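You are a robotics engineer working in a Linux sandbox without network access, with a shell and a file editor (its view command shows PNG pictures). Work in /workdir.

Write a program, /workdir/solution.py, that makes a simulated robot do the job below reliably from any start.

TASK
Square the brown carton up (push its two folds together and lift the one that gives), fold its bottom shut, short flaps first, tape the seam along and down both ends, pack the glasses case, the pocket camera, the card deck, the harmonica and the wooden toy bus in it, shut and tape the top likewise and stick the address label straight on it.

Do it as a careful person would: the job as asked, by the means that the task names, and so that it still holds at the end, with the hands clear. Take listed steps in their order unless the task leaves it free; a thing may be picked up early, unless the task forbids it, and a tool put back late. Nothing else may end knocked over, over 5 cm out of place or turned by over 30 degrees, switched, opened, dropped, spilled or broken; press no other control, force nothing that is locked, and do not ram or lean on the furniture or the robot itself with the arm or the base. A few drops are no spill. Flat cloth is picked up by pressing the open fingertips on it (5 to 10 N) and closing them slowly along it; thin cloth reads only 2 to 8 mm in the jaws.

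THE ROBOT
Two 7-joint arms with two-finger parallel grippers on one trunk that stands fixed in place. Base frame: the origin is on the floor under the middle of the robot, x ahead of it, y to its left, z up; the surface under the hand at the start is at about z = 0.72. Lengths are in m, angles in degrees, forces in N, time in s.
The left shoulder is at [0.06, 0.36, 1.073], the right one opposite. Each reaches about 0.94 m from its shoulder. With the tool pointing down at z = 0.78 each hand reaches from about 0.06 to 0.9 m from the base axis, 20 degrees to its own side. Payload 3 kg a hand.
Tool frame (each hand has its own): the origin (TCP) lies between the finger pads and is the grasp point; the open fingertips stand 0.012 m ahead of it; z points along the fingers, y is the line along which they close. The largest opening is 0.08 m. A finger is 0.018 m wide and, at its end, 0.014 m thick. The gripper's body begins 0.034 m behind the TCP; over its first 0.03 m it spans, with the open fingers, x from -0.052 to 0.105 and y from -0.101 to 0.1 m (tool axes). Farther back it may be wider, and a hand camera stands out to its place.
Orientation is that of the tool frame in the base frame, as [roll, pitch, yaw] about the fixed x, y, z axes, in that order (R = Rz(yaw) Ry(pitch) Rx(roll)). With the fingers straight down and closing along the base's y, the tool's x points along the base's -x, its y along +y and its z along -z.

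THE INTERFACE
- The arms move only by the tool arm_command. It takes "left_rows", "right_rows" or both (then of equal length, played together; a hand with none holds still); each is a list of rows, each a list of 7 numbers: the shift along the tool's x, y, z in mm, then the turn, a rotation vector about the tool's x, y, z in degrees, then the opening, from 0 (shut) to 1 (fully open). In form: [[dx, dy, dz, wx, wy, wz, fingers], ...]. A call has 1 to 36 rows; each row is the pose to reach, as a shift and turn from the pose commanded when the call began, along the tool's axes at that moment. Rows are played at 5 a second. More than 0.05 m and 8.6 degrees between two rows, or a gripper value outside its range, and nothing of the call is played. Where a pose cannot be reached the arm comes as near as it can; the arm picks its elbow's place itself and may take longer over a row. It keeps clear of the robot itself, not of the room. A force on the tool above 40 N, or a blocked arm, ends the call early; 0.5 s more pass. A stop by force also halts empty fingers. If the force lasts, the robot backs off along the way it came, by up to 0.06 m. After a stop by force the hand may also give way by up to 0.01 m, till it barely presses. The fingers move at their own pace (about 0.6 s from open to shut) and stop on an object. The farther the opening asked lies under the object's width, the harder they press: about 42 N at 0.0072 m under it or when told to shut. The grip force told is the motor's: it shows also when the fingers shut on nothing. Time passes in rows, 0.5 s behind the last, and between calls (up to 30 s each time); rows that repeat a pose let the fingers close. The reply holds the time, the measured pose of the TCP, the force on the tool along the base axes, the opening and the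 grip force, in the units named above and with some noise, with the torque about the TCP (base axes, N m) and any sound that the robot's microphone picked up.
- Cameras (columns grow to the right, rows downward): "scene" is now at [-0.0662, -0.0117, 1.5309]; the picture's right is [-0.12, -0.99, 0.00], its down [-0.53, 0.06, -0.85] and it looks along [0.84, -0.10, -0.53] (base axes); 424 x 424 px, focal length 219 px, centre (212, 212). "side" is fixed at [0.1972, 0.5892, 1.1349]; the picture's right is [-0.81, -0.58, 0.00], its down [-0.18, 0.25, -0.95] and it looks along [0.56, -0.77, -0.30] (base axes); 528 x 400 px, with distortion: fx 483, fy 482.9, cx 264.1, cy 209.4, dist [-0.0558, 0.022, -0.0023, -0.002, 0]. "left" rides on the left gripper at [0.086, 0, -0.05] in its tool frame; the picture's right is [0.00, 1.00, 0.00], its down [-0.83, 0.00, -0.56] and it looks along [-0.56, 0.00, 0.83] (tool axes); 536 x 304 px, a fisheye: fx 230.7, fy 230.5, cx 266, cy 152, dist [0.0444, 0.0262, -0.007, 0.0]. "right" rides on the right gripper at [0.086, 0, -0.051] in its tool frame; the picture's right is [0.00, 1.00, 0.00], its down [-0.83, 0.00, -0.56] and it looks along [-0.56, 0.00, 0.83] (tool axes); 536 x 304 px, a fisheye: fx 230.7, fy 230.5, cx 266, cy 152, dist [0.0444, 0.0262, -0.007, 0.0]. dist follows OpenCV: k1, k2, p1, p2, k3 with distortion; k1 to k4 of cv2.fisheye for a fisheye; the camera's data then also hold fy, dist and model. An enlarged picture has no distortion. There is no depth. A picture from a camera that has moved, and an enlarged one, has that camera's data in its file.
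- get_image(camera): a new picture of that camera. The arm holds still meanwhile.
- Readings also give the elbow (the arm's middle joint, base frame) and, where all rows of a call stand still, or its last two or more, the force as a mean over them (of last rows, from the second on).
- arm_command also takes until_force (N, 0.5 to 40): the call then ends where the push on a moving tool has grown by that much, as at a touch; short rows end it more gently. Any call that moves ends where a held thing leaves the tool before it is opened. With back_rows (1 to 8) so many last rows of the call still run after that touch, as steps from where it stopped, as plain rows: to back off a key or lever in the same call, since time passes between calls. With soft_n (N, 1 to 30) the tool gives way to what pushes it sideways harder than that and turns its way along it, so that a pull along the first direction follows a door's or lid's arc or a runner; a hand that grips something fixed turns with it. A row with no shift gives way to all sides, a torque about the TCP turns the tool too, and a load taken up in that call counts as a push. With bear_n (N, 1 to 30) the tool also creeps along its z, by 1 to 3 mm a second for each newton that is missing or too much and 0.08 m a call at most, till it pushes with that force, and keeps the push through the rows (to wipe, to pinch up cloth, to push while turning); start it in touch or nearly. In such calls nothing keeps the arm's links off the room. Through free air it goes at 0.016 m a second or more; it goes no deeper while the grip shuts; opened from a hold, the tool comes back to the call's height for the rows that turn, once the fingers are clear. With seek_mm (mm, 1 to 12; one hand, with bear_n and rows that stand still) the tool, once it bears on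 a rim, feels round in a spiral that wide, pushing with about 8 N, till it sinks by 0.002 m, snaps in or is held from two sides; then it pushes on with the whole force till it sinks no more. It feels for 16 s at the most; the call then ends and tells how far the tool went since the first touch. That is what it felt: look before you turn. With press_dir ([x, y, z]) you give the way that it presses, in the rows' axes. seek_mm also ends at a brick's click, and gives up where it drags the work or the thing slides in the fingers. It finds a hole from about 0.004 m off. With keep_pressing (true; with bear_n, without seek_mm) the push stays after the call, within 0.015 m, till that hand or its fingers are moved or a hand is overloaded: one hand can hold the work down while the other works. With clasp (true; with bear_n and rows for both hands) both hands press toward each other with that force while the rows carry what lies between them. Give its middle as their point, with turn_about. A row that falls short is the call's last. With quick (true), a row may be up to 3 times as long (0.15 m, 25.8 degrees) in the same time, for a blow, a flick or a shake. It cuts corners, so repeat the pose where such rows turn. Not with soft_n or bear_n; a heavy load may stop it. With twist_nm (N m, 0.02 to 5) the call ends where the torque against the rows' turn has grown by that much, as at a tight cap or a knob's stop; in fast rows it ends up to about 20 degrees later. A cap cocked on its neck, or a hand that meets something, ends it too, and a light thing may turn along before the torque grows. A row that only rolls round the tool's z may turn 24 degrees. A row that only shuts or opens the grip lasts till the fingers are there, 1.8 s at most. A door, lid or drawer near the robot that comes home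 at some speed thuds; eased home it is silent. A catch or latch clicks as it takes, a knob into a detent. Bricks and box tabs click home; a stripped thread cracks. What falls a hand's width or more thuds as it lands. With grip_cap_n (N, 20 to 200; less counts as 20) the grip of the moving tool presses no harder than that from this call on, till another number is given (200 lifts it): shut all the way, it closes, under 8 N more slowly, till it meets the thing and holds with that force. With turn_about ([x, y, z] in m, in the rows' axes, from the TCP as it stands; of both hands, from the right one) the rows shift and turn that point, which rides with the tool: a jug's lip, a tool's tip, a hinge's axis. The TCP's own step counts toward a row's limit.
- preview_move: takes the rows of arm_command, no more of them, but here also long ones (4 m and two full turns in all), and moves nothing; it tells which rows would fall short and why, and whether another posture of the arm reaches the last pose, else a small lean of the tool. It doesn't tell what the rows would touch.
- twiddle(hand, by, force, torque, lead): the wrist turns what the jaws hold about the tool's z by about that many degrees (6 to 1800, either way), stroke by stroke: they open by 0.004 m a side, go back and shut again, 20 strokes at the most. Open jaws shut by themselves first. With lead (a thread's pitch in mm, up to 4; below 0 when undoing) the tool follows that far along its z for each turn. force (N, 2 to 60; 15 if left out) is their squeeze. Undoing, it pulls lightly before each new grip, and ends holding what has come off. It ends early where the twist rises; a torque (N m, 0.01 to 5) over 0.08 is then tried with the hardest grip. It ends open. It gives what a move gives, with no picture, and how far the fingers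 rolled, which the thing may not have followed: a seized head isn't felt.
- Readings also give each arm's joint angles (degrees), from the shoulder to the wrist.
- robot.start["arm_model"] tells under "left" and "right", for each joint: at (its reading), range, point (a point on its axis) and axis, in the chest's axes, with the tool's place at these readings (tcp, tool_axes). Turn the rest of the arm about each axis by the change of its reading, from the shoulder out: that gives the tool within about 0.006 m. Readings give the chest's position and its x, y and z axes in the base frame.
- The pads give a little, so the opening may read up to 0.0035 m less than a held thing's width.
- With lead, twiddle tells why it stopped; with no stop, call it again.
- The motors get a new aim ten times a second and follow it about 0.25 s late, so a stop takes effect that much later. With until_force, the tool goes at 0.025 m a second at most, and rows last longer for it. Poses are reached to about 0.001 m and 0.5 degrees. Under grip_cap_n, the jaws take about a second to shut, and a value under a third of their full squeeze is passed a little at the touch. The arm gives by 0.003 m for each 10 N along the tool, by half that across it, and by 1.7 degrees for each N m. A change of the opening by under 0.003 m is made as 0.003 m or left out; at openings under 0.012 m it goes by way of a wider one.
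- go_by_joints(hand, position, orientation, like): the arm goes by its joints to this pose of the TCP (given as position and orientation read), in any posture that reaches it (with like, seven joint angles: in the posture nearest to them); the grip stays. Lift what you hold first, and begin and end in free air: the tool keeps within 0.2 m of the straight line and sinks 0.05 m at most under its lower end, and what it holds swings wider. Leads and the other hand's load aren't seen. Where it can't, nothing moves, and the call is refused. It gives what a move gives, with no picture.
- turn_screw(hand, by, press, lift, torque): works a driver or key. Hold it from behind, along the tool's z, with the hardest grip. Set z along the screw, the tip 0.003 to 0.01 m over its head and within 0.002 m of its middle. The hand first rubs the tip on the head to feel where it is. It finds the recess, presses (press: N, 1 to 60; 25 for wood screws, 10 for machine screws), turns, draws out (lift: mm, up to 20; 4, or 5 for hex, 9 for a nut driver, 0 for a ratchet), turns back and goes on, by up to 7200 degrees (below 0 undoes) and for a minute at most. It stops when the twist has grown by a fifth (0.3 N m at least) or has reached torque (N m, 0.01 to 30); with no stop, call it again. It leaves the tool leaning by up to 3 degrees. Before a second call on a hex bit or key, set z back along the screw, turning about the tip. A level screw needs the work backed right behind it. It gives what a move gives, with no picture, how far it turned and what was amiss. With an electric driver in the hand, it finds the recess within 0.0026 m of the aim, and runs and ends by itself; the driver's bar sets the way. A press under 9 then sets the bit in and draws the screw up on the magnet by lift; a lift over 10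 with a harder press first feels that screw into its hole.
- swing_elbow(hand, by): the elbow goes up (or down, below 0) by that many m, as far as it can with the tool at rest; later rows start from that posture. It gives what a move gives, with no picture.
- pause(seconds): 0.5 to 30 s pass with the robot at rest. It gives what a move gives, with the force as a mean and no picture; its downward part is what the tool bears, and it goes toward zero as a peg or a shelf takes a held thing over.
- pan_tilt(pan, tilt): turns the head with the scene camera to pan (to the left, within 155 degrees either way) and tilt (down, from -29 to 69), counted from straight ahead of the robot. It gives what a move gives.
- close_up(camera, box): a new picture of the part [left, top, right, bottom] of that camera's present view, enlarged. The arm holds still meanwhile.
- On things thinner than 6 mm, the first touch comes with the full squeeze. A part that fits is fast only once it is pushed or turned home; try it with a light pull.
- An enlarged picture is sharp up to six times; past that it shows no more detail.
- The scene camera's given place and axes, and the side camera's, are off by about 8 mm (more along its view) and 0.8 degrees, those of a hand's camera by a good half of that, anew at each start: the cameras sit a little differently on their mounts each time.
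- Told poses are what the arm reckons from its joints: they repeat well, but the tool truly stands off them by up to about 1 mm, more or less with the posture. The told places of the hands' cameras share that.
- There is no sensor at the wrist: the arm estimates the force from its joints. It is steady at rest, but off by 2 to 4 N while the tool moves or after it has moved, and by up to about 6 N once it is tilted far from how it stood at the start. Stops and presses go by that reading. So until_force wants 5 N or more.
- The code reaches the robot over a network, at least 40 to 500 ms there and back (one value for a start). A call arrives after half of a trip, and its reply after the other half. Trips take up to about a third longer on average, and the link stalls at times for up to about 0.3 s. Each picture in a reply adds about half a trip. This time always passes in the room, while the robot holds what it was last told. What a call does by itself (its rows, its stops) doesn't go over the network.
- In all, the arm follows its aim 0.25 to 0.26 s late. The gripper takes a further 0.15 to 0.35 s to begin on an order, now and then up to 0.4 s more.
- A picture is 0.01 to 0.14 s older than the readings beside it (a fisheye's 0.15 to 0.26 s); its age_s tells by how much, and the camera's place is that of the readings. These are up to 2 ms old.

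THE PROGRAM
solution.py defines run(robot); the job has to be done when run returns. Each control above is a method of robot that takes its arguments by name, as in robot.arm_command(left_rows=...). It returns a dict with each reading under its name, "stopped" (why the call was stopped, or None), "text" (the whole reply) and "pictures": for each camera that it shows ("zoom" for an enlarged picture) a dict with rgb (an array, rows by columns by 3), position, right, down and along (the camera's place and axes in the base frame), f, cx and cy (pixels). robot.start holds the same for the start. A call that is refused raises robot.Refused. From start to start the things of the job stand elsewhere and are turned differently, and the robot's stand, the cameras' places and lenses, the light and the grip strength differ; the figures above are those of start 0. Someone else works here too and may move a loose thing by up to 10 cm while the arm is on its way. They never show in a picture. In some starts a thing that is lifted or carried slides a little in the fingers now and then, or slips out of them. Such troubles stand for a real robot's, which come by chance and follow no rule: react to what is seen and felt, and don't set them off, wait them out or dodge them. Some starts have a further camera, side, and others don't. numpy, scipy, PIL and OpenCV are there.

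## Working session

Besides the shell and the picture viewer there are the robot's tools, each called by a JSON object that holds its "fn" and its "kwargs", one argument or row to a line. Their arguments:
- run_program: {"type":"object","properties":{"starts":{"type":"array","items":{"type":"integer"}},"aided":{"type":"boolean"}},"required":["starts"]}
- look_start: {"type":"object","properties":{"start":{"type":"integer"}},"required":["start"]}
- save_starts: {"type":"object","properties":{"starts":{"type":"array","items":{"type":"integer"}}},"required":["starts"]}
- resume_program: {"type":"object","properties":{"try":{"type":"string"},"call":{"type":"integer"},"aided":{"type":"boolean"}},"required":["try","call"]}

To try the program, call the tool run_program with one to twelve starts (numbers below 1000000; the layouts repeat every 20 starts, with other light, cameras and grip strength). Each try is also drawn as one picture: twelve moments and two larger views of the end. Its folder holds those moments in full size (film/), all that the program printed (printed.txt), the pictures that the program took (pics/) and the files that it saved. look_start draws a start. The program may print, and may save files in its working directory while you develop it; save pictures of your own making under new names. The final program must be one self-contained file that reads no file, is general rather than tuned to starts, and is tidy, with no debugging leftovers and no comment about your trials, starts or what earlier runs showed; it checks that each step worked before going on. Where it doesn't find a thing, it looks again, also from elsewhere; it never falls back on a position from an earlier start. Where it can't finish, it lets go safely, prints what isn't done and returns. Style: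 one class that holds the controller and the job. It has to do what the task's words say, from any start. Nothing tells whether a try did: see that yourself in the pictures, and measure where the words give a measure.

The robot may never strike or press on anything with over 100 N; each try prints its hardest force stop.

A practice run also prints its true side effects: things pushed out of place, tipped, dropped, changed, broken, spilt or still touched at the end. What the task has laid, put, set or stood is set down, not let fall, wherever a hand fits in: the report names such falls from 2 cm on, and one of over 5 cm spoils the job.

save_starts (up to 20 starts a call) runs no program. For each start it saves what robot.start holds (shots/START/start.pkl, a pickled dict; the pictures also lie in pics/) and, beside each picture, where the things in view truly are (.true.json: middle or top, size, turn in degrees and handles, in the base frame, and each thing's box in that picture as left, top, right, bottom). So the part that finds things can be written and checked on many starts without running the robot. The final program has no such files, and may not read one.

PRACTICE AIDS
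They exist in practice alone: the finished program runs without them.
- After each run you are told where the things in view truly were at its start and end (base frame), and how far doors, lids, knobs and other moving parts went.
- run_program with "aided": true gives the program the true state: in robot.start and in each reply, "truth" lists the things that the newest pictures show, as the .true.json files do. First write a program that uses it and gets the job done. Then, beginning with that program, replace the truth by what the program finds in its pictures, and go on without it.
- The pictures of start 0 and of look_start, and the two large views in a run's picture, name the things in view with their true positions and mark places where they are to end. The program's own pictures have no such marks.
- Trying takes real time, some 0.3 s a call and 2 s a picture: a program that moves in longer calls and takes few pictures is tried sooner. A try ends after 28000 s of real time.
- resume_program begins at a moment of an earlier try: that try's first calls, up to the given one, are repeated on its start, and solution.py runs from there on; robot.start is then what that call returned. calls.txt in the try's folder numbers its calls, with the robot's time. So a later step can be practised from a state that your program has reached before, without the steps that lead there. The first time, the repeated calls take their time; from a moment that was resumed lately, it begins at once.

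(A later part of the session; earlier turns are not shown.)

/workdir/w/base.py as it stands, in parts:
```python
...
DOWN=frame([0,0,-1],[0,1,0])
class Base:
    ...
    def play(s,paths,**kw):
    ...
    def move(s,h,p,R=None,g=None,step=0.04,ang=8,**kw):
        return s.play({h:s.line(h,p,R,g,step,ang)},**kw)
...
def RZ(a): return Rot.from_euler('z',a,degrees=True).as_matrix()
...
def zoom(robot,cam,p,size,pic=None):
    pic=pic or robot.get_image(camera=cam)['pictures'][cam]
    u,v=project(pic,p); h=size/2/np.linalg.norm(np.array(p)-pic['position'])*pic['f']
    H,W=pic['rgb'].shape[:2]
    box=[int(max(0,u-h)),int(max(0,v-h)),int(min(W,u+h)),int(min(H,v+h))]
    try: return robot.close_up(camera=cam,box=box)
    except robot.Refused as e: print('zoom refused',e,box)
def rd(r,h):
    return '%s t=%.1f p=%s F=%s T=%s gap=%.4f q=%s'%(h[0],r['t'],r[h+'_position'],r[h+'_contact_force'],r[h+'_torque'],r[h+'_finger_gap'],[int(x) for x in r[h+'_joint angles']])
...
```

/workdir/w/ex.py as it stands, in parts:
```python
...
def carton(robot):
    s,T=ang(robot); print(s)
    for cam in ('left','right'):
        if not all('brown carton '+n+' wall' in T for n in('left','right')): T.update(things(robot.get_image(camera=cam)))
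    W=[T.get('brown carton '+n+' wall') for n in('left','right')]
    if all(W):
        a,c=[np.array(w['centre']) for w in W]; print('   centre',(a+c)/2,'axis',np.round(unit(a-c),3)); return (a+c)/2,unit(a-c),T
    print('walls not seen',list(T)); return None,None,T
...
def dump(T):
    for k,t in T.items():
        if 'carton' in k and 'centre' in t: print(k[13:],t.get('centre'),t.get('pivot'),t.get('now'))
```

View /workdir/w/v.png

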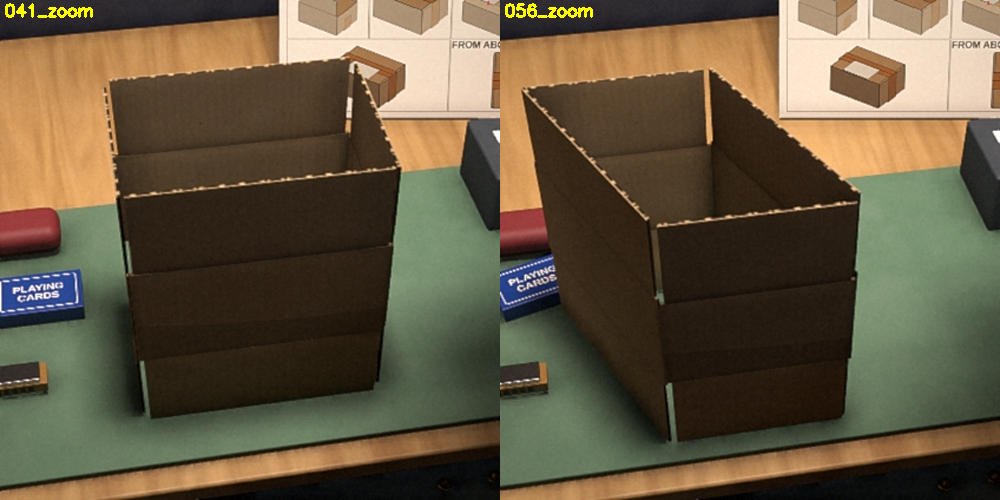

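```bash
cd /workdir; ls w runs | head -80
```

```text
runs:
002_start0
003_start1
004_start1
005_start1
006_start1
007_start1
008_start1
009_start1
010_start1
011_start1
012_start1
013_start1
014_start1
015_start1
016_start1
017_start1
018_start1
019_start1
020_start1
021_start1
022_start2
022_start21
023_start1
024_start1
025_start1

w:
base.py
ex.py
k1.py
k2.py
kin.py
m_left_a.png
m_left_b.png
m_right_a.png
m_right_b.png
m_scene.png
mont.py
show.py
v.png
vis.py
```

```bash
cd /workdir; cat w/base.py; echo ------; cat w/ex.py; echo -----; sed -n '/^def run/,$p' solution.py
```

```text
import numpy as np, cv2, pickle
from scipy.spatial.transform import Rotation as Rot

def unit(v):
    v=np.asarray(v,float); return v/np.linalg.norm(v)
def frame(z,y=None,x=None):
    z=unit(z)
    if y is not None:
        y=np.asarray(y,float); y=unit(y-z*(y@z)); x=np.cross(y,z)
    else:
        x=np.asarray(x,float); x=unit(x-z*(x@z)); y=np.cross(z,x)
    return np.column_stack([x,y,z])
DOWN=frame([0,0,-1],[0,1,0])
class Base:
    def __init__(s,robot):
        s.r=robot; s.last=robot.start; s.P={}; s.R={}; s.g={}
        for h in('left','right'): s.sync(h); s.g[h]=min(1,s.last[h+'_finger_gap']/0.08)
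    def sync(s,h):
        s.P[h]=np.array(s.last[h+'_position'],float); s.R[h]=Rot.from_euler('xyz',s.last[h+'_orientation'],degrees=True).as_matrix()
    def rows(s,h,poses):
        P0,R0=s.P[h],s.R[h]
        return [[*map(float,R0.T@(p-P0)*1000),*map(float,Rot.from_matrix(R0.T@R).as_rotvec(degrees=True)),float(g)] for p,R,g in poses]
    def line(s,h,p,R=None,g=None,step=0.04,ang=8,n=None):
        p=np.asarray(p,float); R=s.R[h] if R is None else R; g=s.g[h] if g is None else g
        rv=Rot.from_matrix(s.R[h].T@R).as_rotvec()
        n=n or max(1,int(np.ceil(max(np.linalg.norm(p-s.P[h])/step,np.degrees(np.linalg.norm(rv))/ang))))
        return [(s.P[h]+(p-s.P[h])*k/n, s.R[h]@Rot.from_rotvec(rv*k/n).as_matrix(), g) for k in range(1,n+1)]
    def play(s,paths,**kw):
        n=max(len(p) for p in paths.values())
        paths={h:p+[p[-1]]*(n-len(p)) for h,p in paths.items()}
        for i in range(0,n,36):
            s.last=s.r.arm_command(**{h+'_rows':s.rows(h,p[i:i+36]) for h,p in paths.items()},**kw)
            for h,p in paths.items(): s.P[h],s.R[h],s.g[h]=p[i:i+36][-1]
            extra=[l for l in s.last['text'].split('\n') if not l.startswith(('t:','left_','right_','chest','head pan','left joints allow','right joints allow','stops so far'))]
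            if extra: print('NOTE',' / '.join(extra)[:330])
            for h in paths:
                e=np.linalg.norm(s.P[h]-s.last[h+'_position'])
                if e>0.022 and not s.last['stopped']: print('OFF',h,np.round(s.P[h],3),s.last[h+'_position'])
            if s.last['stopped'] or any('short' in l for l in extra):
                for h in paths: s.sync(h)
                break
        return s.last
    def move(s,h,p,R=None,g=None,step=0.04,ang=8,**kw):
        return s.play({h:s.line(h,p,R,g,step,ang)},**kw)
def RX(a): return Rot.from_euler('x',a,degrees=True).as_matrix()
def RY(a): return Rot.from_euler('y',a,degrees=True).as_matrix()
def RZ(a): return Rot.from_euler('z',a,degrees=True).as_matrix()
def project(pic,p):
    d=np.asarray(p,float)-np.array(pic['position']); x,y,z=d@pic['right'],d@pic['down'],d@pic['along']
    fy=pic.get('fy',pic['f'])
    if pic.get('model')=='fisheye':
        r=np.hypot(x,y); t=np.arctan2(r,z); k=pic['dist']; td=t*(1+k[0]*t**2+k[1]*t**4+k[2]*t**6+k[3]*t**8); sc=td/np.maximum(r,1e-9)
        return np.stack([pic['cx']+pic['f']*x*sc,pic['cy']+fy*y*sc],-1)
    return np.stack([pic['cx']+pic['f']*x/z,pic['cy']+fy*y/z],-1)
def things(r):
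    t=r.get('truth',[]); t=t['things'] if isinstance(t,dict) else t
    return {x['name']:x for x in t}
def zoom(robot,cam,p,size,pic=None):
    pic=pic or robot.get_image(camera=cam)['pictures'][cam]
    u,v=project(pic,p); h=size/2/np.linalg.norm(np.array(p)-pic['position'])*pic['f']
    H,W=pic['rgb'].shape[:2]
    box=[int(max(0,u-h)),int(max(0,v-h)),int(min(W,u+h)),int(min(H,v+h))]
    try: return robot.close_up(camera=cam,box=box)
    except robot.Refused as e: print('zoom refused',e,box)
def rd(r,h):
    return '%s t=%.1f p=%s F=%s T=%s gap=%.4f q=%s'%(h[0],r['t'],r[h+'_position'],r[h+'_contact_force'],r[h+'_torque'],r[h+'_finger_gap'],[int(x) for x in r[h+'_joint angles']])
def ang(robot,cam='scene'):
    T=things(robot.get_image(camera=cam)); o=[]
    for n,t in sorted(T.items()):
        if 'now' in t and 'carton' in n: o.append('%s=%g'%(''.join(w[:2] for w in n.split()[2:]),t['now']))
    c=T.get('brown carton',{})
    return ' '.join(o)+' | %s yaw %s tilt %s'%(c.get('centre'),c.get('yaw'),c.get('tilt')),T
def F(r): return 'FL=%s FR=%s'%(r.get('left_mean force',r['left_contact_force']),r.get('right_mean force',r['right_contact_force']))
def gunframe(psi,al):
    s=RZ(psi)@np.array([1,0,0]); a=np.radians(al); z=np.array([0,0,1.])
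    u=np.sin(a)*s-np.cos(a)*z; v=-np.cos(a)*s-np.sin(a)*z
    return np.column_stack([u,v,np.cross(u,v)])
def FR(r,h='right'): return 'F=%s T=%s'%(r.get(h+'_mean force',r[h+'_contact_force']),r[h+'_torque'])
------

ZB=0.729
def both(b,L,R,n=None,step=0.04,**k):
    n=max(n or 1,len(b.line('left',*L,step=step)),len(b.line('right',*R,step=step)))
    return b.play({'left':b.line('left',*L,n=n),'right':b.line('right',*R,n=n)},**k)
def carton(robot):
    s,T=ang(robot); print(s)
    for cam in ('left','right'):
        if not all('brown carton '+n+' wall' in T for n in('left','right')): T.update(things(robot.get_image(camera=cam)))
    W=[T.get('brown carton '+n+' wall') for n in('left','right')]
    if all(W):
        a,c=[np.array(w['centre']) for w in W]; print('   centre',(a+c)/2,'axis',np.round(unit(a-c),3)); return (a+c)/2,unit(a-c),T
    print('walls not seen',list(T)); return None,None,T
def square(b,robot):
    x=0.668; T0=things(robot.get_image(camera='scene'))['brown carton']; M=RZ(T0['yaw']+90); O=np.array([*T0['centre'][:2],0]); print('start',T0)
    def poses(*a): return [(O+M@(p-[0.705,-0.11,0]),M@R,g) for p,R,g in poses0(*a)]
    def poses0(th,fl,fr,shift,lamL,lamR):
        t=np.radians(th)
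        A=np.array([x,0.0-shift,ZB+0.0035]); C=A+[0,-0.22-0.16*np.cos(t),0.16*np.sin(t)]
        RL=RX(-lamL)@RZ(-90)@DOWN; RR=RX(-lamR)@RZ(90)@DOWN
        l=np.radians(lamL)
        pl=np.array([x,A[1]+0.009+0.004*np.sin(2*l),ZB+0.012*np.cos(l)+0.009*np.sin(l)+np.interp(th,[25,50],[0.002,0.006])])+np.array(fl)/1800
        r=0.003*np.sin(min(t,np.pi/2))
        pr=C-RR@np.array([-0.009-r,0,0.0045])+np.array(fr)/[1800,1800,3000]
        return (pl,RL,0.0),(pr,RR,0.0)
    def force(th,P,T):
        t=np.radians(th); return np.array([0,P*np.cos(t)+T*np.sin(t),-P*np.sin(t)+T*np.cos(t)])
    L,R=poses(2,[0,12,0],[0,-12,0],0,0,0)
    both(b,(L[0]+[0,0,0.06],L[1],0.0),(R[0]+[0,0,0.06],R[1],0.0)); both(b,L,R,step=0.01)
    both(b,*poses(2,[0,-31,0],[0,31,0],0,0,0),n=10)
    S=np.array([(2,31,0,0,0,0),(5,28,0,0,0,0),(10,22,1,0,0,0),(17,18,2,0,0,3),(25,14,3,0.008,0,8),(35,11,3,0.025,0,16),(45,10,3,0.045,8,25),(55,10,3,0.065,16,33),(65,11,3,0.085,25,40),(75,12,3,0.095,32,44),(86,12,3,0.095,35,45)])
    PL=[];PR=[]
    for k in np.linspace(0,10,37)[1:]:
        th,P,T,shift,lamL,lamR=[np.interp(k,range(11),S[:,j]) for j in range(6)]
        fr=force(th,P,T); L,R=poses(th,[0,-fr[1]*np.interp(th,[25,35,86],[1,0.6,0.3]),0],fr,shift,lamL,lamR); PL.append(L); PR.append(R)
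    r=b.play({'left':PL,'right':PR}); print(F(r),ang(robot)[0])
    PL=[];PR=[]
    for th in np.arange(89,135.1,2):
        L,R=poses(th,[0,0,0],force(th,np.interp(th,[86,100,120,135],[12,10,5,2]),3),0.095,35,45); back=np.interp(th,[87,95,135],[0,0.012,0.12])
        PL.append((L[0]+[0,back,back*1.5],L[1],0.0)); PR.append(R)
    r=b.play({'left':PL,'right':PR}); print(F(r),ang(robot)[0])
    r=robot.pause(seconds=30); print(F(r))
    b.play({'right':[poses(th,[0,0,0],[0,0,0],0.095,35,45)[1] for th in np.arange(130,79,-5)]})
    b.move('right',b.P['right']+[0,-0.03,0.04])
def clasp(h,c,n,half,a,g,be=12):
    n=np.array(n,float)*(-1 if h=='left' else 1); ax=n*(-1 if h=='left' else 1)
    d=Rot.from_rotvec(ax*np.radians(a)).apply([0,0,-1.]); be=np.radians(be)
    return np.array(c)-n*(half+0.012*np.cos(be)+0.009*np.sin(be)),frame(np.cos(be)*n+np.sin(be)*d,x=np.sin(be)*n-np.cos(be)*d),g
def roll(b,robot,c,n,half,c2,top,g=0.4,a0=-90,n2=None):
    n2=n if n2 is None else n2
    C=lambda c,half,a,n=n:(clasp('left',c,n,half,a,g),clasp('right',c,n,half,a,g))
    up=np.array([0,0,1.])
    both(b,*C(c+up*0.08,half+0.04,a0)); both(b,*C(c,half+0.02,a0),step=0.02)
    r=both(b,*C(c,half-0.0065,a0),step=0.004); print('clasp',F(robot.pause(seconds=0.6)),ang(robot)[0])
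    both(b,*C([c[0],c[1],top],half-0.0065,a0),step=0.02)
    P=[C(np.r_[(c+(c2-c)*k/15)[:2],top],half-0.0065,a0+6*k,unit(n+(n2-n)*k/15)) for k in range(1,16)]
    b.play({'left':[p[0] for p in P],'right':[p[1] for p in P]}); print('rolled',F(robot.pause(seconds=0.6))); carton(robot)
    both(b,*C(c2+up*0.006,half-0.0065,a0+90,n2),step=0.02); both(b,*C(c2,half-0.0065,a0+90,n2),step=0.002); print('down',F(robot.pause(seconds=0.6)))
    both(b,*C(c2,half+0.02,a0+90,n2),step=0.006); both(b,*C(c2+up*0.15,half+0.06,a0+90,n2))
def dump(T):
    for k,t in T.items():
        if 'carton' in k and 'centre' in t: print(k[13:],t.get('centre'),t.get('pivot'),t.get('now'))
-----
def run(robot):
    b=Base(robot)
    c,n,T=carton(robot); n=unit([n[0],n[1],0])
    roll(b,robot,np.array([c[0],c[1],0.84]),n,0.1135,np.array([0.68+0.0275,-0.13,ZB+0.131]),0.92,g=0.9,a0=-45,n2=np.array([0,1.,0]))
    print(b.last['right_elbow'],b.last['right_joint angles'],b.last['left_joint angles'])
    both(b,([0.6,0.15,1.1],DOWN,0.0),([0.64,-0.36,1.1],DOWN,0.5))
    c,n,T=carton(robot)
    zoom(robot,'scene',[0.66,-0.13,0.86],0.45)
    # yaw
    n=unit([n[0],n[1],0]); psi0=np.degrees(np.arctan2(n[1],n[0]))-90
    def pin(psi,z,g,cc=c): return np.array([cc[0],cc[1],z])+RZ(psi)@[0,-0.112,0],RZ(psi)@DOWN,g
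    b.move('right',*pin(psi0,1.04,0.4)); b.move('right',*pin(psi0,0.98,0.4),step=0.02); r=b.play({'right':[pin(psi0,0.98,0.0)]*5},grip_cap_n=20); print(rd(r,'right'))
    b.move('right',*pin(psi0,0.982,0.0))
    c2=np.array([0.68,-0.12,0])
    b.play({'right':[pin(psi0+(-90-psi0)*k/18,0.982,0.0,c+(c2-c)*k/18) for k in range(1,19)]})
    b.move('right',*pin(-90,0.98,0.0,c2)); b.play({'right':[pin(-90,0.98,0.3,c2)]*4}); b.move('right',*pin(-90,1.05,0.3,c2))
    b.move('right',[0.6,-0.33,1.1])
    c,n,T=carton(robot); dump(T)
    zoom(robot,'scene',[0.66,-0.13,0.86],0.45)
```

```bash
cd /workdir; cat w/kin.py; echo -----; cat w/vis.py; echo -----; cat w/show.py; echo ----; cat runs/025_start1/calls.txt; cat runs/025_start1/printed.txt
```

```text
import numpy as np, pickle
from scipy.spatial.transform import Rotation as Rot
from base import *
ST=pickle.load(open('/workdir/shots/0/start.pkl','rb'))
CH=np.array([0,0,1.073])
def rodr(a,t):
    K=np.array([[0,-a[2],a[1]],[a[2],0,-a[0]],[-a[1],a[0],0]]); return np.eye(3)+np.sin(t)*K+(1-np.cos(t))*K@K
class Arm:
    def __init__(s,h,st=ST):
        m=st['arm_model'][h]; s.h=h
        s.q0=np.array(m['at']); s.rng=np.array(m['range']); s.pt=np.array(m['point'])+CH; s.ax=np.array([unit(a) for a in m['axis']])
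        s.tcp=np.array(m['tcp'])+CH; s.R0=Rot.from_matrix(np.array(m['tool_axes']).T).as_matrix()
    def fk(s,q,full=False):
        R=np.eye(3); t=np.zeros(3); P=[];A=[]
        for i in range(7):
            P.append(R@s.pt[i]+t); A.append(R@s.ax[i])
            Q=rodr(s.ax[i],np.radians(q[i]-s.q0[i]))
            t=t+R@(s.pt[i]-Q@s.pt[i]); R=R@Q
        p=R@s.tcp+t; Rt=R@s.R0
        return (p,Rt,np.array(P),np.array(A)) if full else (p,Rt)
    def ik(s,p,R,q,it=60,margin=3,centre=0.0):
        q=np.array(q,float); lo,hi=s.rng[:,0]+margin,s.rng[:,1]-margin
        for k in range(it):
            pp,RR,P,A=s.fk(q,True)
            e=np.r_[p-pp,0.3*Rot.from_matrix(R@RR.T).as_rotvec()]
            if np.linalg.norm(e)<2e-4 and (centre==0 or k>8): break
            J=np.vstack([np.cross(A,pp-P).T,0.3*A.T])
            w=np.ones(7)
            for _ in range(3):
                Jw=J*w; Ji=Jw.T@np.linalg.inv(Jw@Jw.T+1e-4*np.eye(6))
                dq=w*(Ji@e)
                if centre:
                    u=(q-(lo+hi)/2)/((hi-lo)/2); g=-centre*u**5
                    dq+=w*((np.eye(7)-Ji@Jw)@g)
                bad=((q<=lo+1e-6)&(dq<0))|((q>=hi-1e-6)&(dq>0))
                if not (bad&(w>0)).any(): break
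                w[bad]=0
            dq=np.degrees(dq); dq*=min(1,15/max(1e-9,abs(dq).max()))
            q=np.clip(q+dq,lo,hi)
        pp,RR=s.fk(q)
        return q,np.linalg.norm(p-pp),np.degrees(np.linalg.norm(Rot.from_matrix(R@RR.T).as_rotvec()))
    def solve(s,p,R,n=12,seed=0):
        rs=np.random.RandomState(seed); out=[]
        for k in range(n):
            q0=s.q0 if k==0 else s.rng[:,0]+rs.rand(7)*(s.rng[:,1]-s.rng[:,0])
            q,ep,er=s.ik(np.array(p,float),R,q0)
            if ep<1e-3 and er<0.5: out.append(q)
        return out
    def track(s,poses,q=None,centre=0.1):
        q=s.q0 if q is None else q; out=[]
        for p,R in poses:
            q,ep,er=s.ik(np.array(p,float),R,q,centre=centre,it=25); out.append((q,ep,er))
        return out
ARM={h:Arm(h) for h in('left','right')}
def RX(a): return Rot.from_euler('x',a,degrees=True).as_matrix()
def RY(a): return Rot.from_euler('y',a,degrees=True).as_matrix()
def RZ(a): return Rot.from_euler('z',a,degrees=True).as_matrix()
def interp(a,b,step=0.03,ang=6):
    rv=Rot.from_matrix(a[1].T@b[1]).as_rotvec(); p0,p1=np.array(a[0],float),np.array(b[0],float)
    n=max(1,int(np.ceil(max(np.linalg.norm(p1-p0)/step,np.degrees(np.linalg.norm(rv))/ang))))
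    return [(p0+(p1-p0)*k/n,a[1]@Rot.from_rotvec(rv*k/n).as_matrix()) for k in range(1,n+1)]
def check(h,keys,q=None,verbose=True):
    A=ARM[h]; q=A.q0 if q is None else q; cur=A.fk(q); worst=0
    for k in keys:
        o=A.track(interp(cur,k),q); q=o[-1][0]; cur=k
        ep=max(x[1] for x in o); er=max(x[2] for x in o); worst=max(worst,ep)
        if verbose:
            P=A.fk(q,True)[2]
            print(h,np.round(k[0],3),'q',np.round(q).astype(int),'err %.0fmm %.0fdeg'%(ep*1e3,er),'elbow',np.round(P[3],2),'wrist',np.round(P[5],2),'d=%.3f'%np.linalg.norm(P[5]-P[0]))
    return q,worst
-----
import json, numpy as np, cv2
from PIL import Image
from base import *
def load(f):
    f=f[:-4] if f.endswith('.png') else f
    d=json.load(open(f+'.json')); d={k:(np.array(v) if isinstance(v,list) else v) for k,v in d.items()}
    d['rgb']=np.array(Image.open(f+'.png').convert('RGB')); return d
def ray(pic,u,v):
    x=(u-pic['cx'])/pic['f']; y=(v-pic['cy'])/pic.get('fy',pic['f'])
    if pic.get('model')=='fisheye':
        td=np.hypot(x,y); t=td; k=pic['dist']
        for _ in range(20): t=td/(1+k[0]*t**2+k[1]*t**4+k[2]*t**6+k[3]*t**8)
        s=np.tan(t)/max(td,1e-9); x*=s;y*=s
    return unit(x*pic['right']+y*pic['down']+pic['along'])
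def onz(pic,u,v,z):
    r=ray(pic,u,v); return pic['position']+r*(z-pic['position'][2])/r[2]
def tri(obs):
    A=np.zeros((3,3));b=np.zeros(3)
    for pic,u,v in obs:
        r=ray(pic,u,v); M=np.eye(3)-np.outer(r,r); A+=M; b+=M@pic['position']
    p=np.linalg.solve(A,b); return p,[np.round(project(pic,p)-(u,v),1) for pic,u,v in obs]
def ortho(pic,x0,x1,y0,y1,z,res=0.0005,grid=0.01,g=1):
    xs=np.arange(x1,x0,-res); ys=np.arange(y1,y0,-res)
    X,Y=np.meshgrid(xs,ys,indexing='ij'); P=np.stack([X,Y,np.full_like(X,z)],-1)
    uv=project(pic,P).astype(np.float32)
    im=cv2.remap(pic['rgb'],uv[...,0]-0.5,uv[...,1]-0.5,cv2.INTER_LINEAR)
    im=(255*(im/255.)**g).astype(np.uint8)
    if grid:
        for x in np.arange(np.ceil(x0/grid),x1/grid)*grid:
            r=int(round((x1-x)/res)); cv2.putText(im,'%.2f'%x,(0,r+3),0,0.33,(255,255,0),1)
            for y in np.arange(np.ceil(y0/grid),y1/grid)*grid:
                c=int(round((y1-y)/res)); cv2.circle(im,(c,r),1,(0,255,255),-1)
        for y in np.arange(np.ceil(y0/grid/2),y1/grid/2)*grid*2:
            c=int(round((y1-y)/res)); cv2.putText(im,'%.2f'%y,(c-14,10),0,0.33,(255,255,0),1)
    return im
-----
import sys,glob,os; sys.path.insert(0,'/workdir/w')
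from mont import *
import argparse
ap=argparse.ArgumentParser(); ap.add_argument('files',nargs='+'); ap.add_argument('-c',type=int,default=3); ap.add_argument('-s',type=float,default=1); ap.add_argument('-g',type=float,default=1); ap.add_argument('-r',action='store_true'); ap.add_argument('-o',default='/workdir/w/v.png'); ap.add_argument('-w',type=int,default=0)
a=ap.parse_args()
ims=[]
for f in a.files:
    i=np.array(Image.open(f).convert('RGB'))
    if a.g!=1: i=(255*(i/255.)**a.g).astype(np.uint8)
    if a.r: i=np.ascontiguousarray(i[::-1,::-1])
    s=a.w/i.shape[1] if a.w else a.s
    if s!=1: i=cv2.resize(i,None,fx=s,fy=s,interpolation=cv2.INTER_AREA if s<1 else cv2.INTER_CUBIC)
    ims.append(i)
M=mont(ims,min(a.c,len(ims)),[os.path.basename(f)[:-4] for f in a.files]); Image.fromarray(M).save(a.o); print(M.shape)
----
1 1.2 s pan_tilt
2 4.2 s arm_command
3 6.2 s arm_command
4 8.8 s arm_command
5 16.6 s arm_command
6 16.8 s get_image
7 22.2 s arm_command
8 22.3 s get_image
9 53.0 s pause
10 55.8 s arm_command
11 56.8 s arm_command
12 60.0 s arm_command
13 60.1 s get_image
14 64.6 s arm_command
15 66.2 s arm_command
16 68.2 s arm_command
17 69.4 s pause
18 69.5 s get_image
19 71.1 s arm_command
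20 74.7 s arm_command
21 75.9 s pause
22 76.0 s get_image
23 77.3 s arm_command
24 78.8 s arm_command
25 80.0 s pause
26 81.5 s arm_command
27 83.0 s arm_command
28 88.0 s arm_command
29 88.0 s get_image
30 88.2 s get_image
31 88.4 s close_up
32 90.0 s arm_command
33 91.5 s arm_command
34 95.2 s arm_command
35 96.0 s arm_command
36 100.3 s arm_command
37 101.1 s arm_command
38 102.9 s arm_command
39 103.9 s arm_command
40 105.7 s arm_command
41 105.8 s get_image
42 106.0 s get_image
43 106.1 s close_up
babofl=0.4 batofl=0.2 bawa=90.6 frbofl=0 lebofl=0 letofl=-0.2 lewa=89.4 ribofl=0 riwa=89.4 | [0.709, -0.196, 0.731] yaw -91.0 tilt 0
   centre [ 0.709 -0.197  0.813] axis [0.018 1.    0.   ]
clasp FL=[-2.37, 10.42, 1.98] FR=[1.88, -11.32, 0.04] batofl=0.2 bawa=89.7 lebofl=0 letofl=-0.2 lewa=90.3 ribofl=0 ritofl=0 riwa=90.3 | [0.71, -0.198, 0.731] yaw -91.0 tilt 0
rolled FL=[-0.78, 8.19, 0.99] FR=[3.8, -11.62, -1.65]
batofl=0.2 bawa=89.4 lebofl=0 letofl=-0.2 lewa=90.6 ribofl=0 ritofl=0 riwa=90.6 | [0.599, -0.129, 0.918] yaw -91.0 tilt 90
   centre [ 0.6815 -0.129   0.9185] axis [0.013 1.    0.004]
down FL=[-1.92, 9.74, 3.12] FR=[3.18, -10.75, 3.94]
[0.3291, -0.406, 1.2529] [-6.1, 42.3, -12.0, 83.8, 74.7, 108.1, 94.4] [-22.1, 47.2, 42.5, 90.6, 59.4, 65.9, 102.7]
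babofl=0.4 bawa=90 frbofl=0 lebofl=0 letofl=-0.2 lewa=90 ribofl=0 ritofl=0 riwa=90 | [0.598, -0.129, 0.86] yaw -90.0 tilt 90
   centre [ 0.6805 -0.129   0.86  ] axis [0.004 1.    0.   ]
r t=95.2 p=[0.6793, -0.2408, 0.9801] F=[0.8, -0.6, -0.4] T=[0.05, 0.17, 0.0] gap=0.0035 q=[20, 19, -10, 106, 4, 54, 8]
babofl=0.4 bawa=113.9 frbofl=0 frtofl=0.1 lebofl=0 lewa=66.1 ribofl=0.2 riwa=66.1 | [0.666, 0.007, 0.86] yaw -156.0 tilt 90
   centre [ 0.6675 -0.0745  0.86  ] axis [0.914 0.406 0.   ]
 [0.666, 0.007, 0.86] None None
front bottom flap [0.666, 0.007, 0.952] [0.666, 0.007, 0.911] 0.0
back bottom flap [0.669, -0.156, 0.952] [0.669, -0.156, 0.911] 0.4
right bottom flap [0.566, -0.12, 0.948] [0.565, -0.12, 0.907] 0.2
left bottom flap [0.77, -0.029, 0.948] [0.77, -0.029, 0.907] 0.0
back wall [0.669, -0.156, 0.86] [0.568, -0.2, 0.86] 113.9
right wall [0.565, -0.12, 0.86] [0.567, -0.04, 0.86] 66.1
left wall [0.77, -0.029, 0.86] [0.769, -0.109, 0.86] 66.1
front top flap [0.666, 0.007, 0.769] [0.666, 0.007, 0.81] 0.1
```

```bash
cd /workdir
cat w/base.py w/ex.py > solution.py; cat >> solution.py <<'EOF'
def run(robot):
    b=Base(robot)
    c=np.array([0.6805,-0.129,0]); c2=np.array([0.68,-0.12,0])
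    def pin(psi,z,g,cc=c): return np.array([cc[0],cc[1],z])+RZ(psi)@[-0.0825,0,0],RZ(psi-90)@DOWN,g
    b.move('right',*pin(0,1.04,0.4)); b.move('right',*pin(0,0.975,0.4),step=0.02); r=b.play({'right':[pin(0,0.975,0.0)]*5},grip_cap_n=20); print(rd(r,'right'))
    for z in(0.99,1.01,1.04):
        r=b.move('right',*pin(0,z,0.0),step=0.01); print(rd(r,'right')); carton(robot)
    zoom(robot,'scene',[0.66,-0.13,0.9],0.45)
    b.play({'right':[pin(90*k/18,1.04,0.0,c+(c2-c)*k/18) for k in range(1,19)]}); carton(robot)
    b.move('right',*pin(90,0.975,0.0,c2),step=0.005); carton(robot); b.play({'right':[pin(90,0.975,0.3,c2)]*4}); b.move('right',*pin(90,1.05,0.3,c2))
    b.move('right',[0.6,-0.33,1.1])
    c,n,T=carton(robot); dump(T)
    zoom(robot,'scene',[0.66,-0.13,0.86],0.45)
EOF
```

```text
(no output)
```

{"fn": "resume_program", "kwargs": {
  "try": "025_start1",
  "call": 31,
  "aided": true
}}

```text
start 1: the program ran to its end; ended at 114 s after 21 calls; force stops 0; side effects: none; picture: runs/026_start1/film.png
truly, at the start (base frame, m): brown carton middle [0.705, -0.11, 0.731], turned -90.0 degrees; glasses case middle [0.87, 0.12, 0.746], turned -90.0 degrees; brown carton inside top [0.66, -0.11, 0.812], turned -90.0 degrees; pocket camera middle [0.77, 0.195, 0.743], turned -90.0 degrees; card deck middle [0.77, 0.074, 0.738], turned -90.0 degrees; harmonica middle [0.66, 0.12, 0.739], turned -90.0 degrees; wooden toy bus middle [0.695, -0.465, 0.746], turned -90.0 degrees; address label middle [0.825, -0.475, 0.804], turned -90.0 degrees; brown carton back bottom flap middle [0.614, -0.27, 0.74], turned to 0.0 degrees (shut 90.0, open 0.0); brown carton front bottom flap middle [0.614, -0.11, 0.731], turned to 0.0 degrees (shut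 90.0, open 0.0); brown carton left bottom flap middle [0.618, -0.08, 0.737], turned to 0.0 degrees (shut 90.0, open 0.0); brown carton back wall middle [0.705, -0.27, 0.74], turned to 178.0 degrees (shut 90.0, open 0.0); brown carton left wall middle [0.705, -0.08, 0.737], turned to 2.0 degrees (shut 90.0, open 0.0); green work board middle [0.735, -0.21, 0.724], turned -90.0 degrees; brown carton back top flap middle [0.796, -0.27, 0.74], turned to 0.0 degrees (shut 90.0, open 0.0); brown carton left top flap middle [0.792, -0.08, 0.737], turned to 0.0 degrees (shut 90.0, open 0.0)
truly, at the end (base frame, m): brown carton middle [0.679, -0.204, 0.86], turned 0.0 degrees; glasses case middle [0.87, 0.12, 0.746], turned -90.0 degrees; brown carton inside top [0.678, -0.122, 0.905], turned 0.0 degrees; pocket camera middle [0.77, 0.195, 0.743], turned -90.0 degrees; card deck middle [0.77, 0.074, 0.738], turned -90.0 degrees; harmonica middle [0.66, 0.12, 0.739], turned -90.0 degrees; wooden toy bus middle [0.695, -0.465, 0.746], turned -90.0 degrees; address label middle [0.825, -0.475, 0.804], turned -90.0 degrees; brown carton front bottom flap middle [0.679, -0.204, 0.952], turned to -0.1 degrees (shut 90.0, open 0.0); brown carton left bottom flap middle [0.573, -0.123, 0.948], turned to 0.0 degrees (shut 90.0, open 0.0); brown carton back bottom flap middle [0.691, -0.041, 0.952], turned to 0.4 degrees (shut 90.0, open 0.0); brown carton left wall middle [0.573, -0.123, 0.86], turned to 85.2 degrees (shut 90.0, open 0.0); brown carton back wall middle [0.691, -0.041, 0.86], turned to 94.8 degrees (shut 90.0, open 0.0); brown carton right bottom flap middle [0.797, -0.122, 0.948], turned to 0.0 degrees (shut 90.0, open 0.0); brown carton front top flap middle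 [0.679, -0.204, 0.769], turned to 0.3 degrees (shut 90.0, open 0.0); brown carton right wall middle [0.797, -0.122, 0.86], turned to 85.2 degrees (shut 90.0, open 0.0)
truly, parts that move: brown carton back bottom flap turns from 90 (shut) to 0 (open) degrees: 0 at the start, 0 to 0.4 on the way, 0.4 at the end; brown carton front bottom flap turns from 90 (shut) to 0 (open) degrees: 0 at the start, -2.5 to 0 on the way, -0.1 at the end; brown carton left bottom flap turns from 90 (shut) to 0 (open) degrees: 0 at the start, 0 to 0 on the way, 0 at the end; brown carton back wall turns from 90 (shut) to 0 (open) degrees: 178 at the start, 89.4 to 178 on the way, 94.8 at the end; brown carton left wall turns from 90 (shut) to 0 (open) degrees: 2 at the start, 2 to 90.6 on the way, 85.2 at the end; brown carton back top flap turns from 90 (shut) to 0 (open) degrees: 0 at the start, 0 to 0.2 on the way, 0.2 at the end; brown carton left top flap turns from 90 (shut) to 0 (open) degrees: 0 at the start, -0.2 to 0 on the way, -0.2 at the end; brown carton right bottom flap turns from 90 (shut) to 0 (open) degrees: 0 at the start, 0 to 0 on the way, 0 at the end
r t=96.0 p=[0.5977, -0.1292, 0.975] F=[0.1, -0.8, 1.5] T=[-0.04, 0.04, 0.11] gap=0.0035 q=[27, 12, -4, 117, 0, 50, 112]
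r t=97.2 p=[0.5972, -0.1295, 0.9895] F=[0.8, 0.1, -1.7] T=[-0.16, 0.18, -0.14] gap=0.0035 q=[27, 11, -4, 116, 0, 52, 112]
babofl=0.4 bawa=90.3 frbofl=-2.5 frtofl=0.3 lebofl=0 lewa=89.7 ribofl=0 ritofl=0 riwa=89.7 | [0.594, -0.129, 0.875] yaw -90.0 tilt 93
   centre [ 0.676  -0.1295  0.871 ] axis [0. 1. 0.]
r t=98.7 p=[0.5975, -0.1294, 1.0098] F=[1.1, -0.4, -2.0] T=[-0.11, 0.34, -0.1] gap=0.0035 q=[27, 9, -4, 115, 0, 55, 112]
babofl=0.4 bawa=90.4 frbofl=-2.5 frtofl=0.3 lebofl=0 lewa=89.6 ribofl=0 riwa=89.6 | [0.595, -0.129, 0.895] yaw -90.0 tilt 93
   centre [ 0.6765 -0.1295  0.891 ] axis [0.004 1.    0.   ]
r t=100.4 p=[0.5971, -0.1296, 1.0401] F=[0.4, -0.8, -2.5] T=[-0.05, 0.12, -0.05] gap=0.0035 q=[27, 7, -4, 113, 0, 59, 112]
babofl=0.4 bawa=90.5 frbofl=-2.5 frtofl=0.3 lebofl=0 lewa=89.5 ribofl=0 riwa=89.5 | [0.594, -0.129, 0.926] yaw -90.0 tilt 93
   centre [ 0.676 -0.13   0.922] axis [0. 1. 0.]
babofl=0.4 bawa=94.9 frbofl=-2.5 frtofl=0.3 lebofl=0 lewa=85.1 ribofl=0 riwa=85.1 | [0.678, -0.206, 0.926] yaw 0.0 tilt 93
   centre [ 0.685  -0.1245  0.922 ] axis [-1.     0.004  0.   ]
babofl=0.4 bawa=94.8 frbofl=-0.4 frtofl=0.3 lebofl=0 lewa=85.2 ribofl=0 riwa=85.2 | [0.679, -0.203, 0.862] yaw 0.0 tilt 90
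   centre [ 0.685  -0.1215  0.861 ] axis [-1.    -0.004  0.   ]
babofl=0.4 bawa=94.8 frbofl=-0.1 frtofl=0.3 lebofl=0 lewa=85.2 ribofl=0 riwa=85.2 | [0.679, -0.204, 0.86] yaw 0.0 tilt 90
   centre [ 0.685  -0.1225  0.86  ] axis [-1.    -0.004  0.   ]
 [0.679, -0.204, 0.86] None None
front bottom flap [0.679, -0.204, 0.952] [0.679, -0.204, 0.911] -0.1
back bottom flap [0.691, -0.041, 0.952] [0.691, -0.041, 0.911] 0.4
left bottom flap [0.573, -0.123, 0.948] [0.573, -0.123, 0.907] 0.0
left wall [0.573, -0.123, 0.86] [0.581, -0.043, 0.86] 85.2
back wall [0.691, -0.041, 0.86] [0.801, -0.042, 0.86] 94.8
right bottom flap [0.797, -0.122, 0.948] [0.797, -0.122, 0.907] 0.0
front top flap [0.679, -0.204, 0.769] [0.679, -0.204, 0.81] 0.3
right wall [0.797, -0.122, 0.86] [0.789, -0.202, 0.86] 85.2
```

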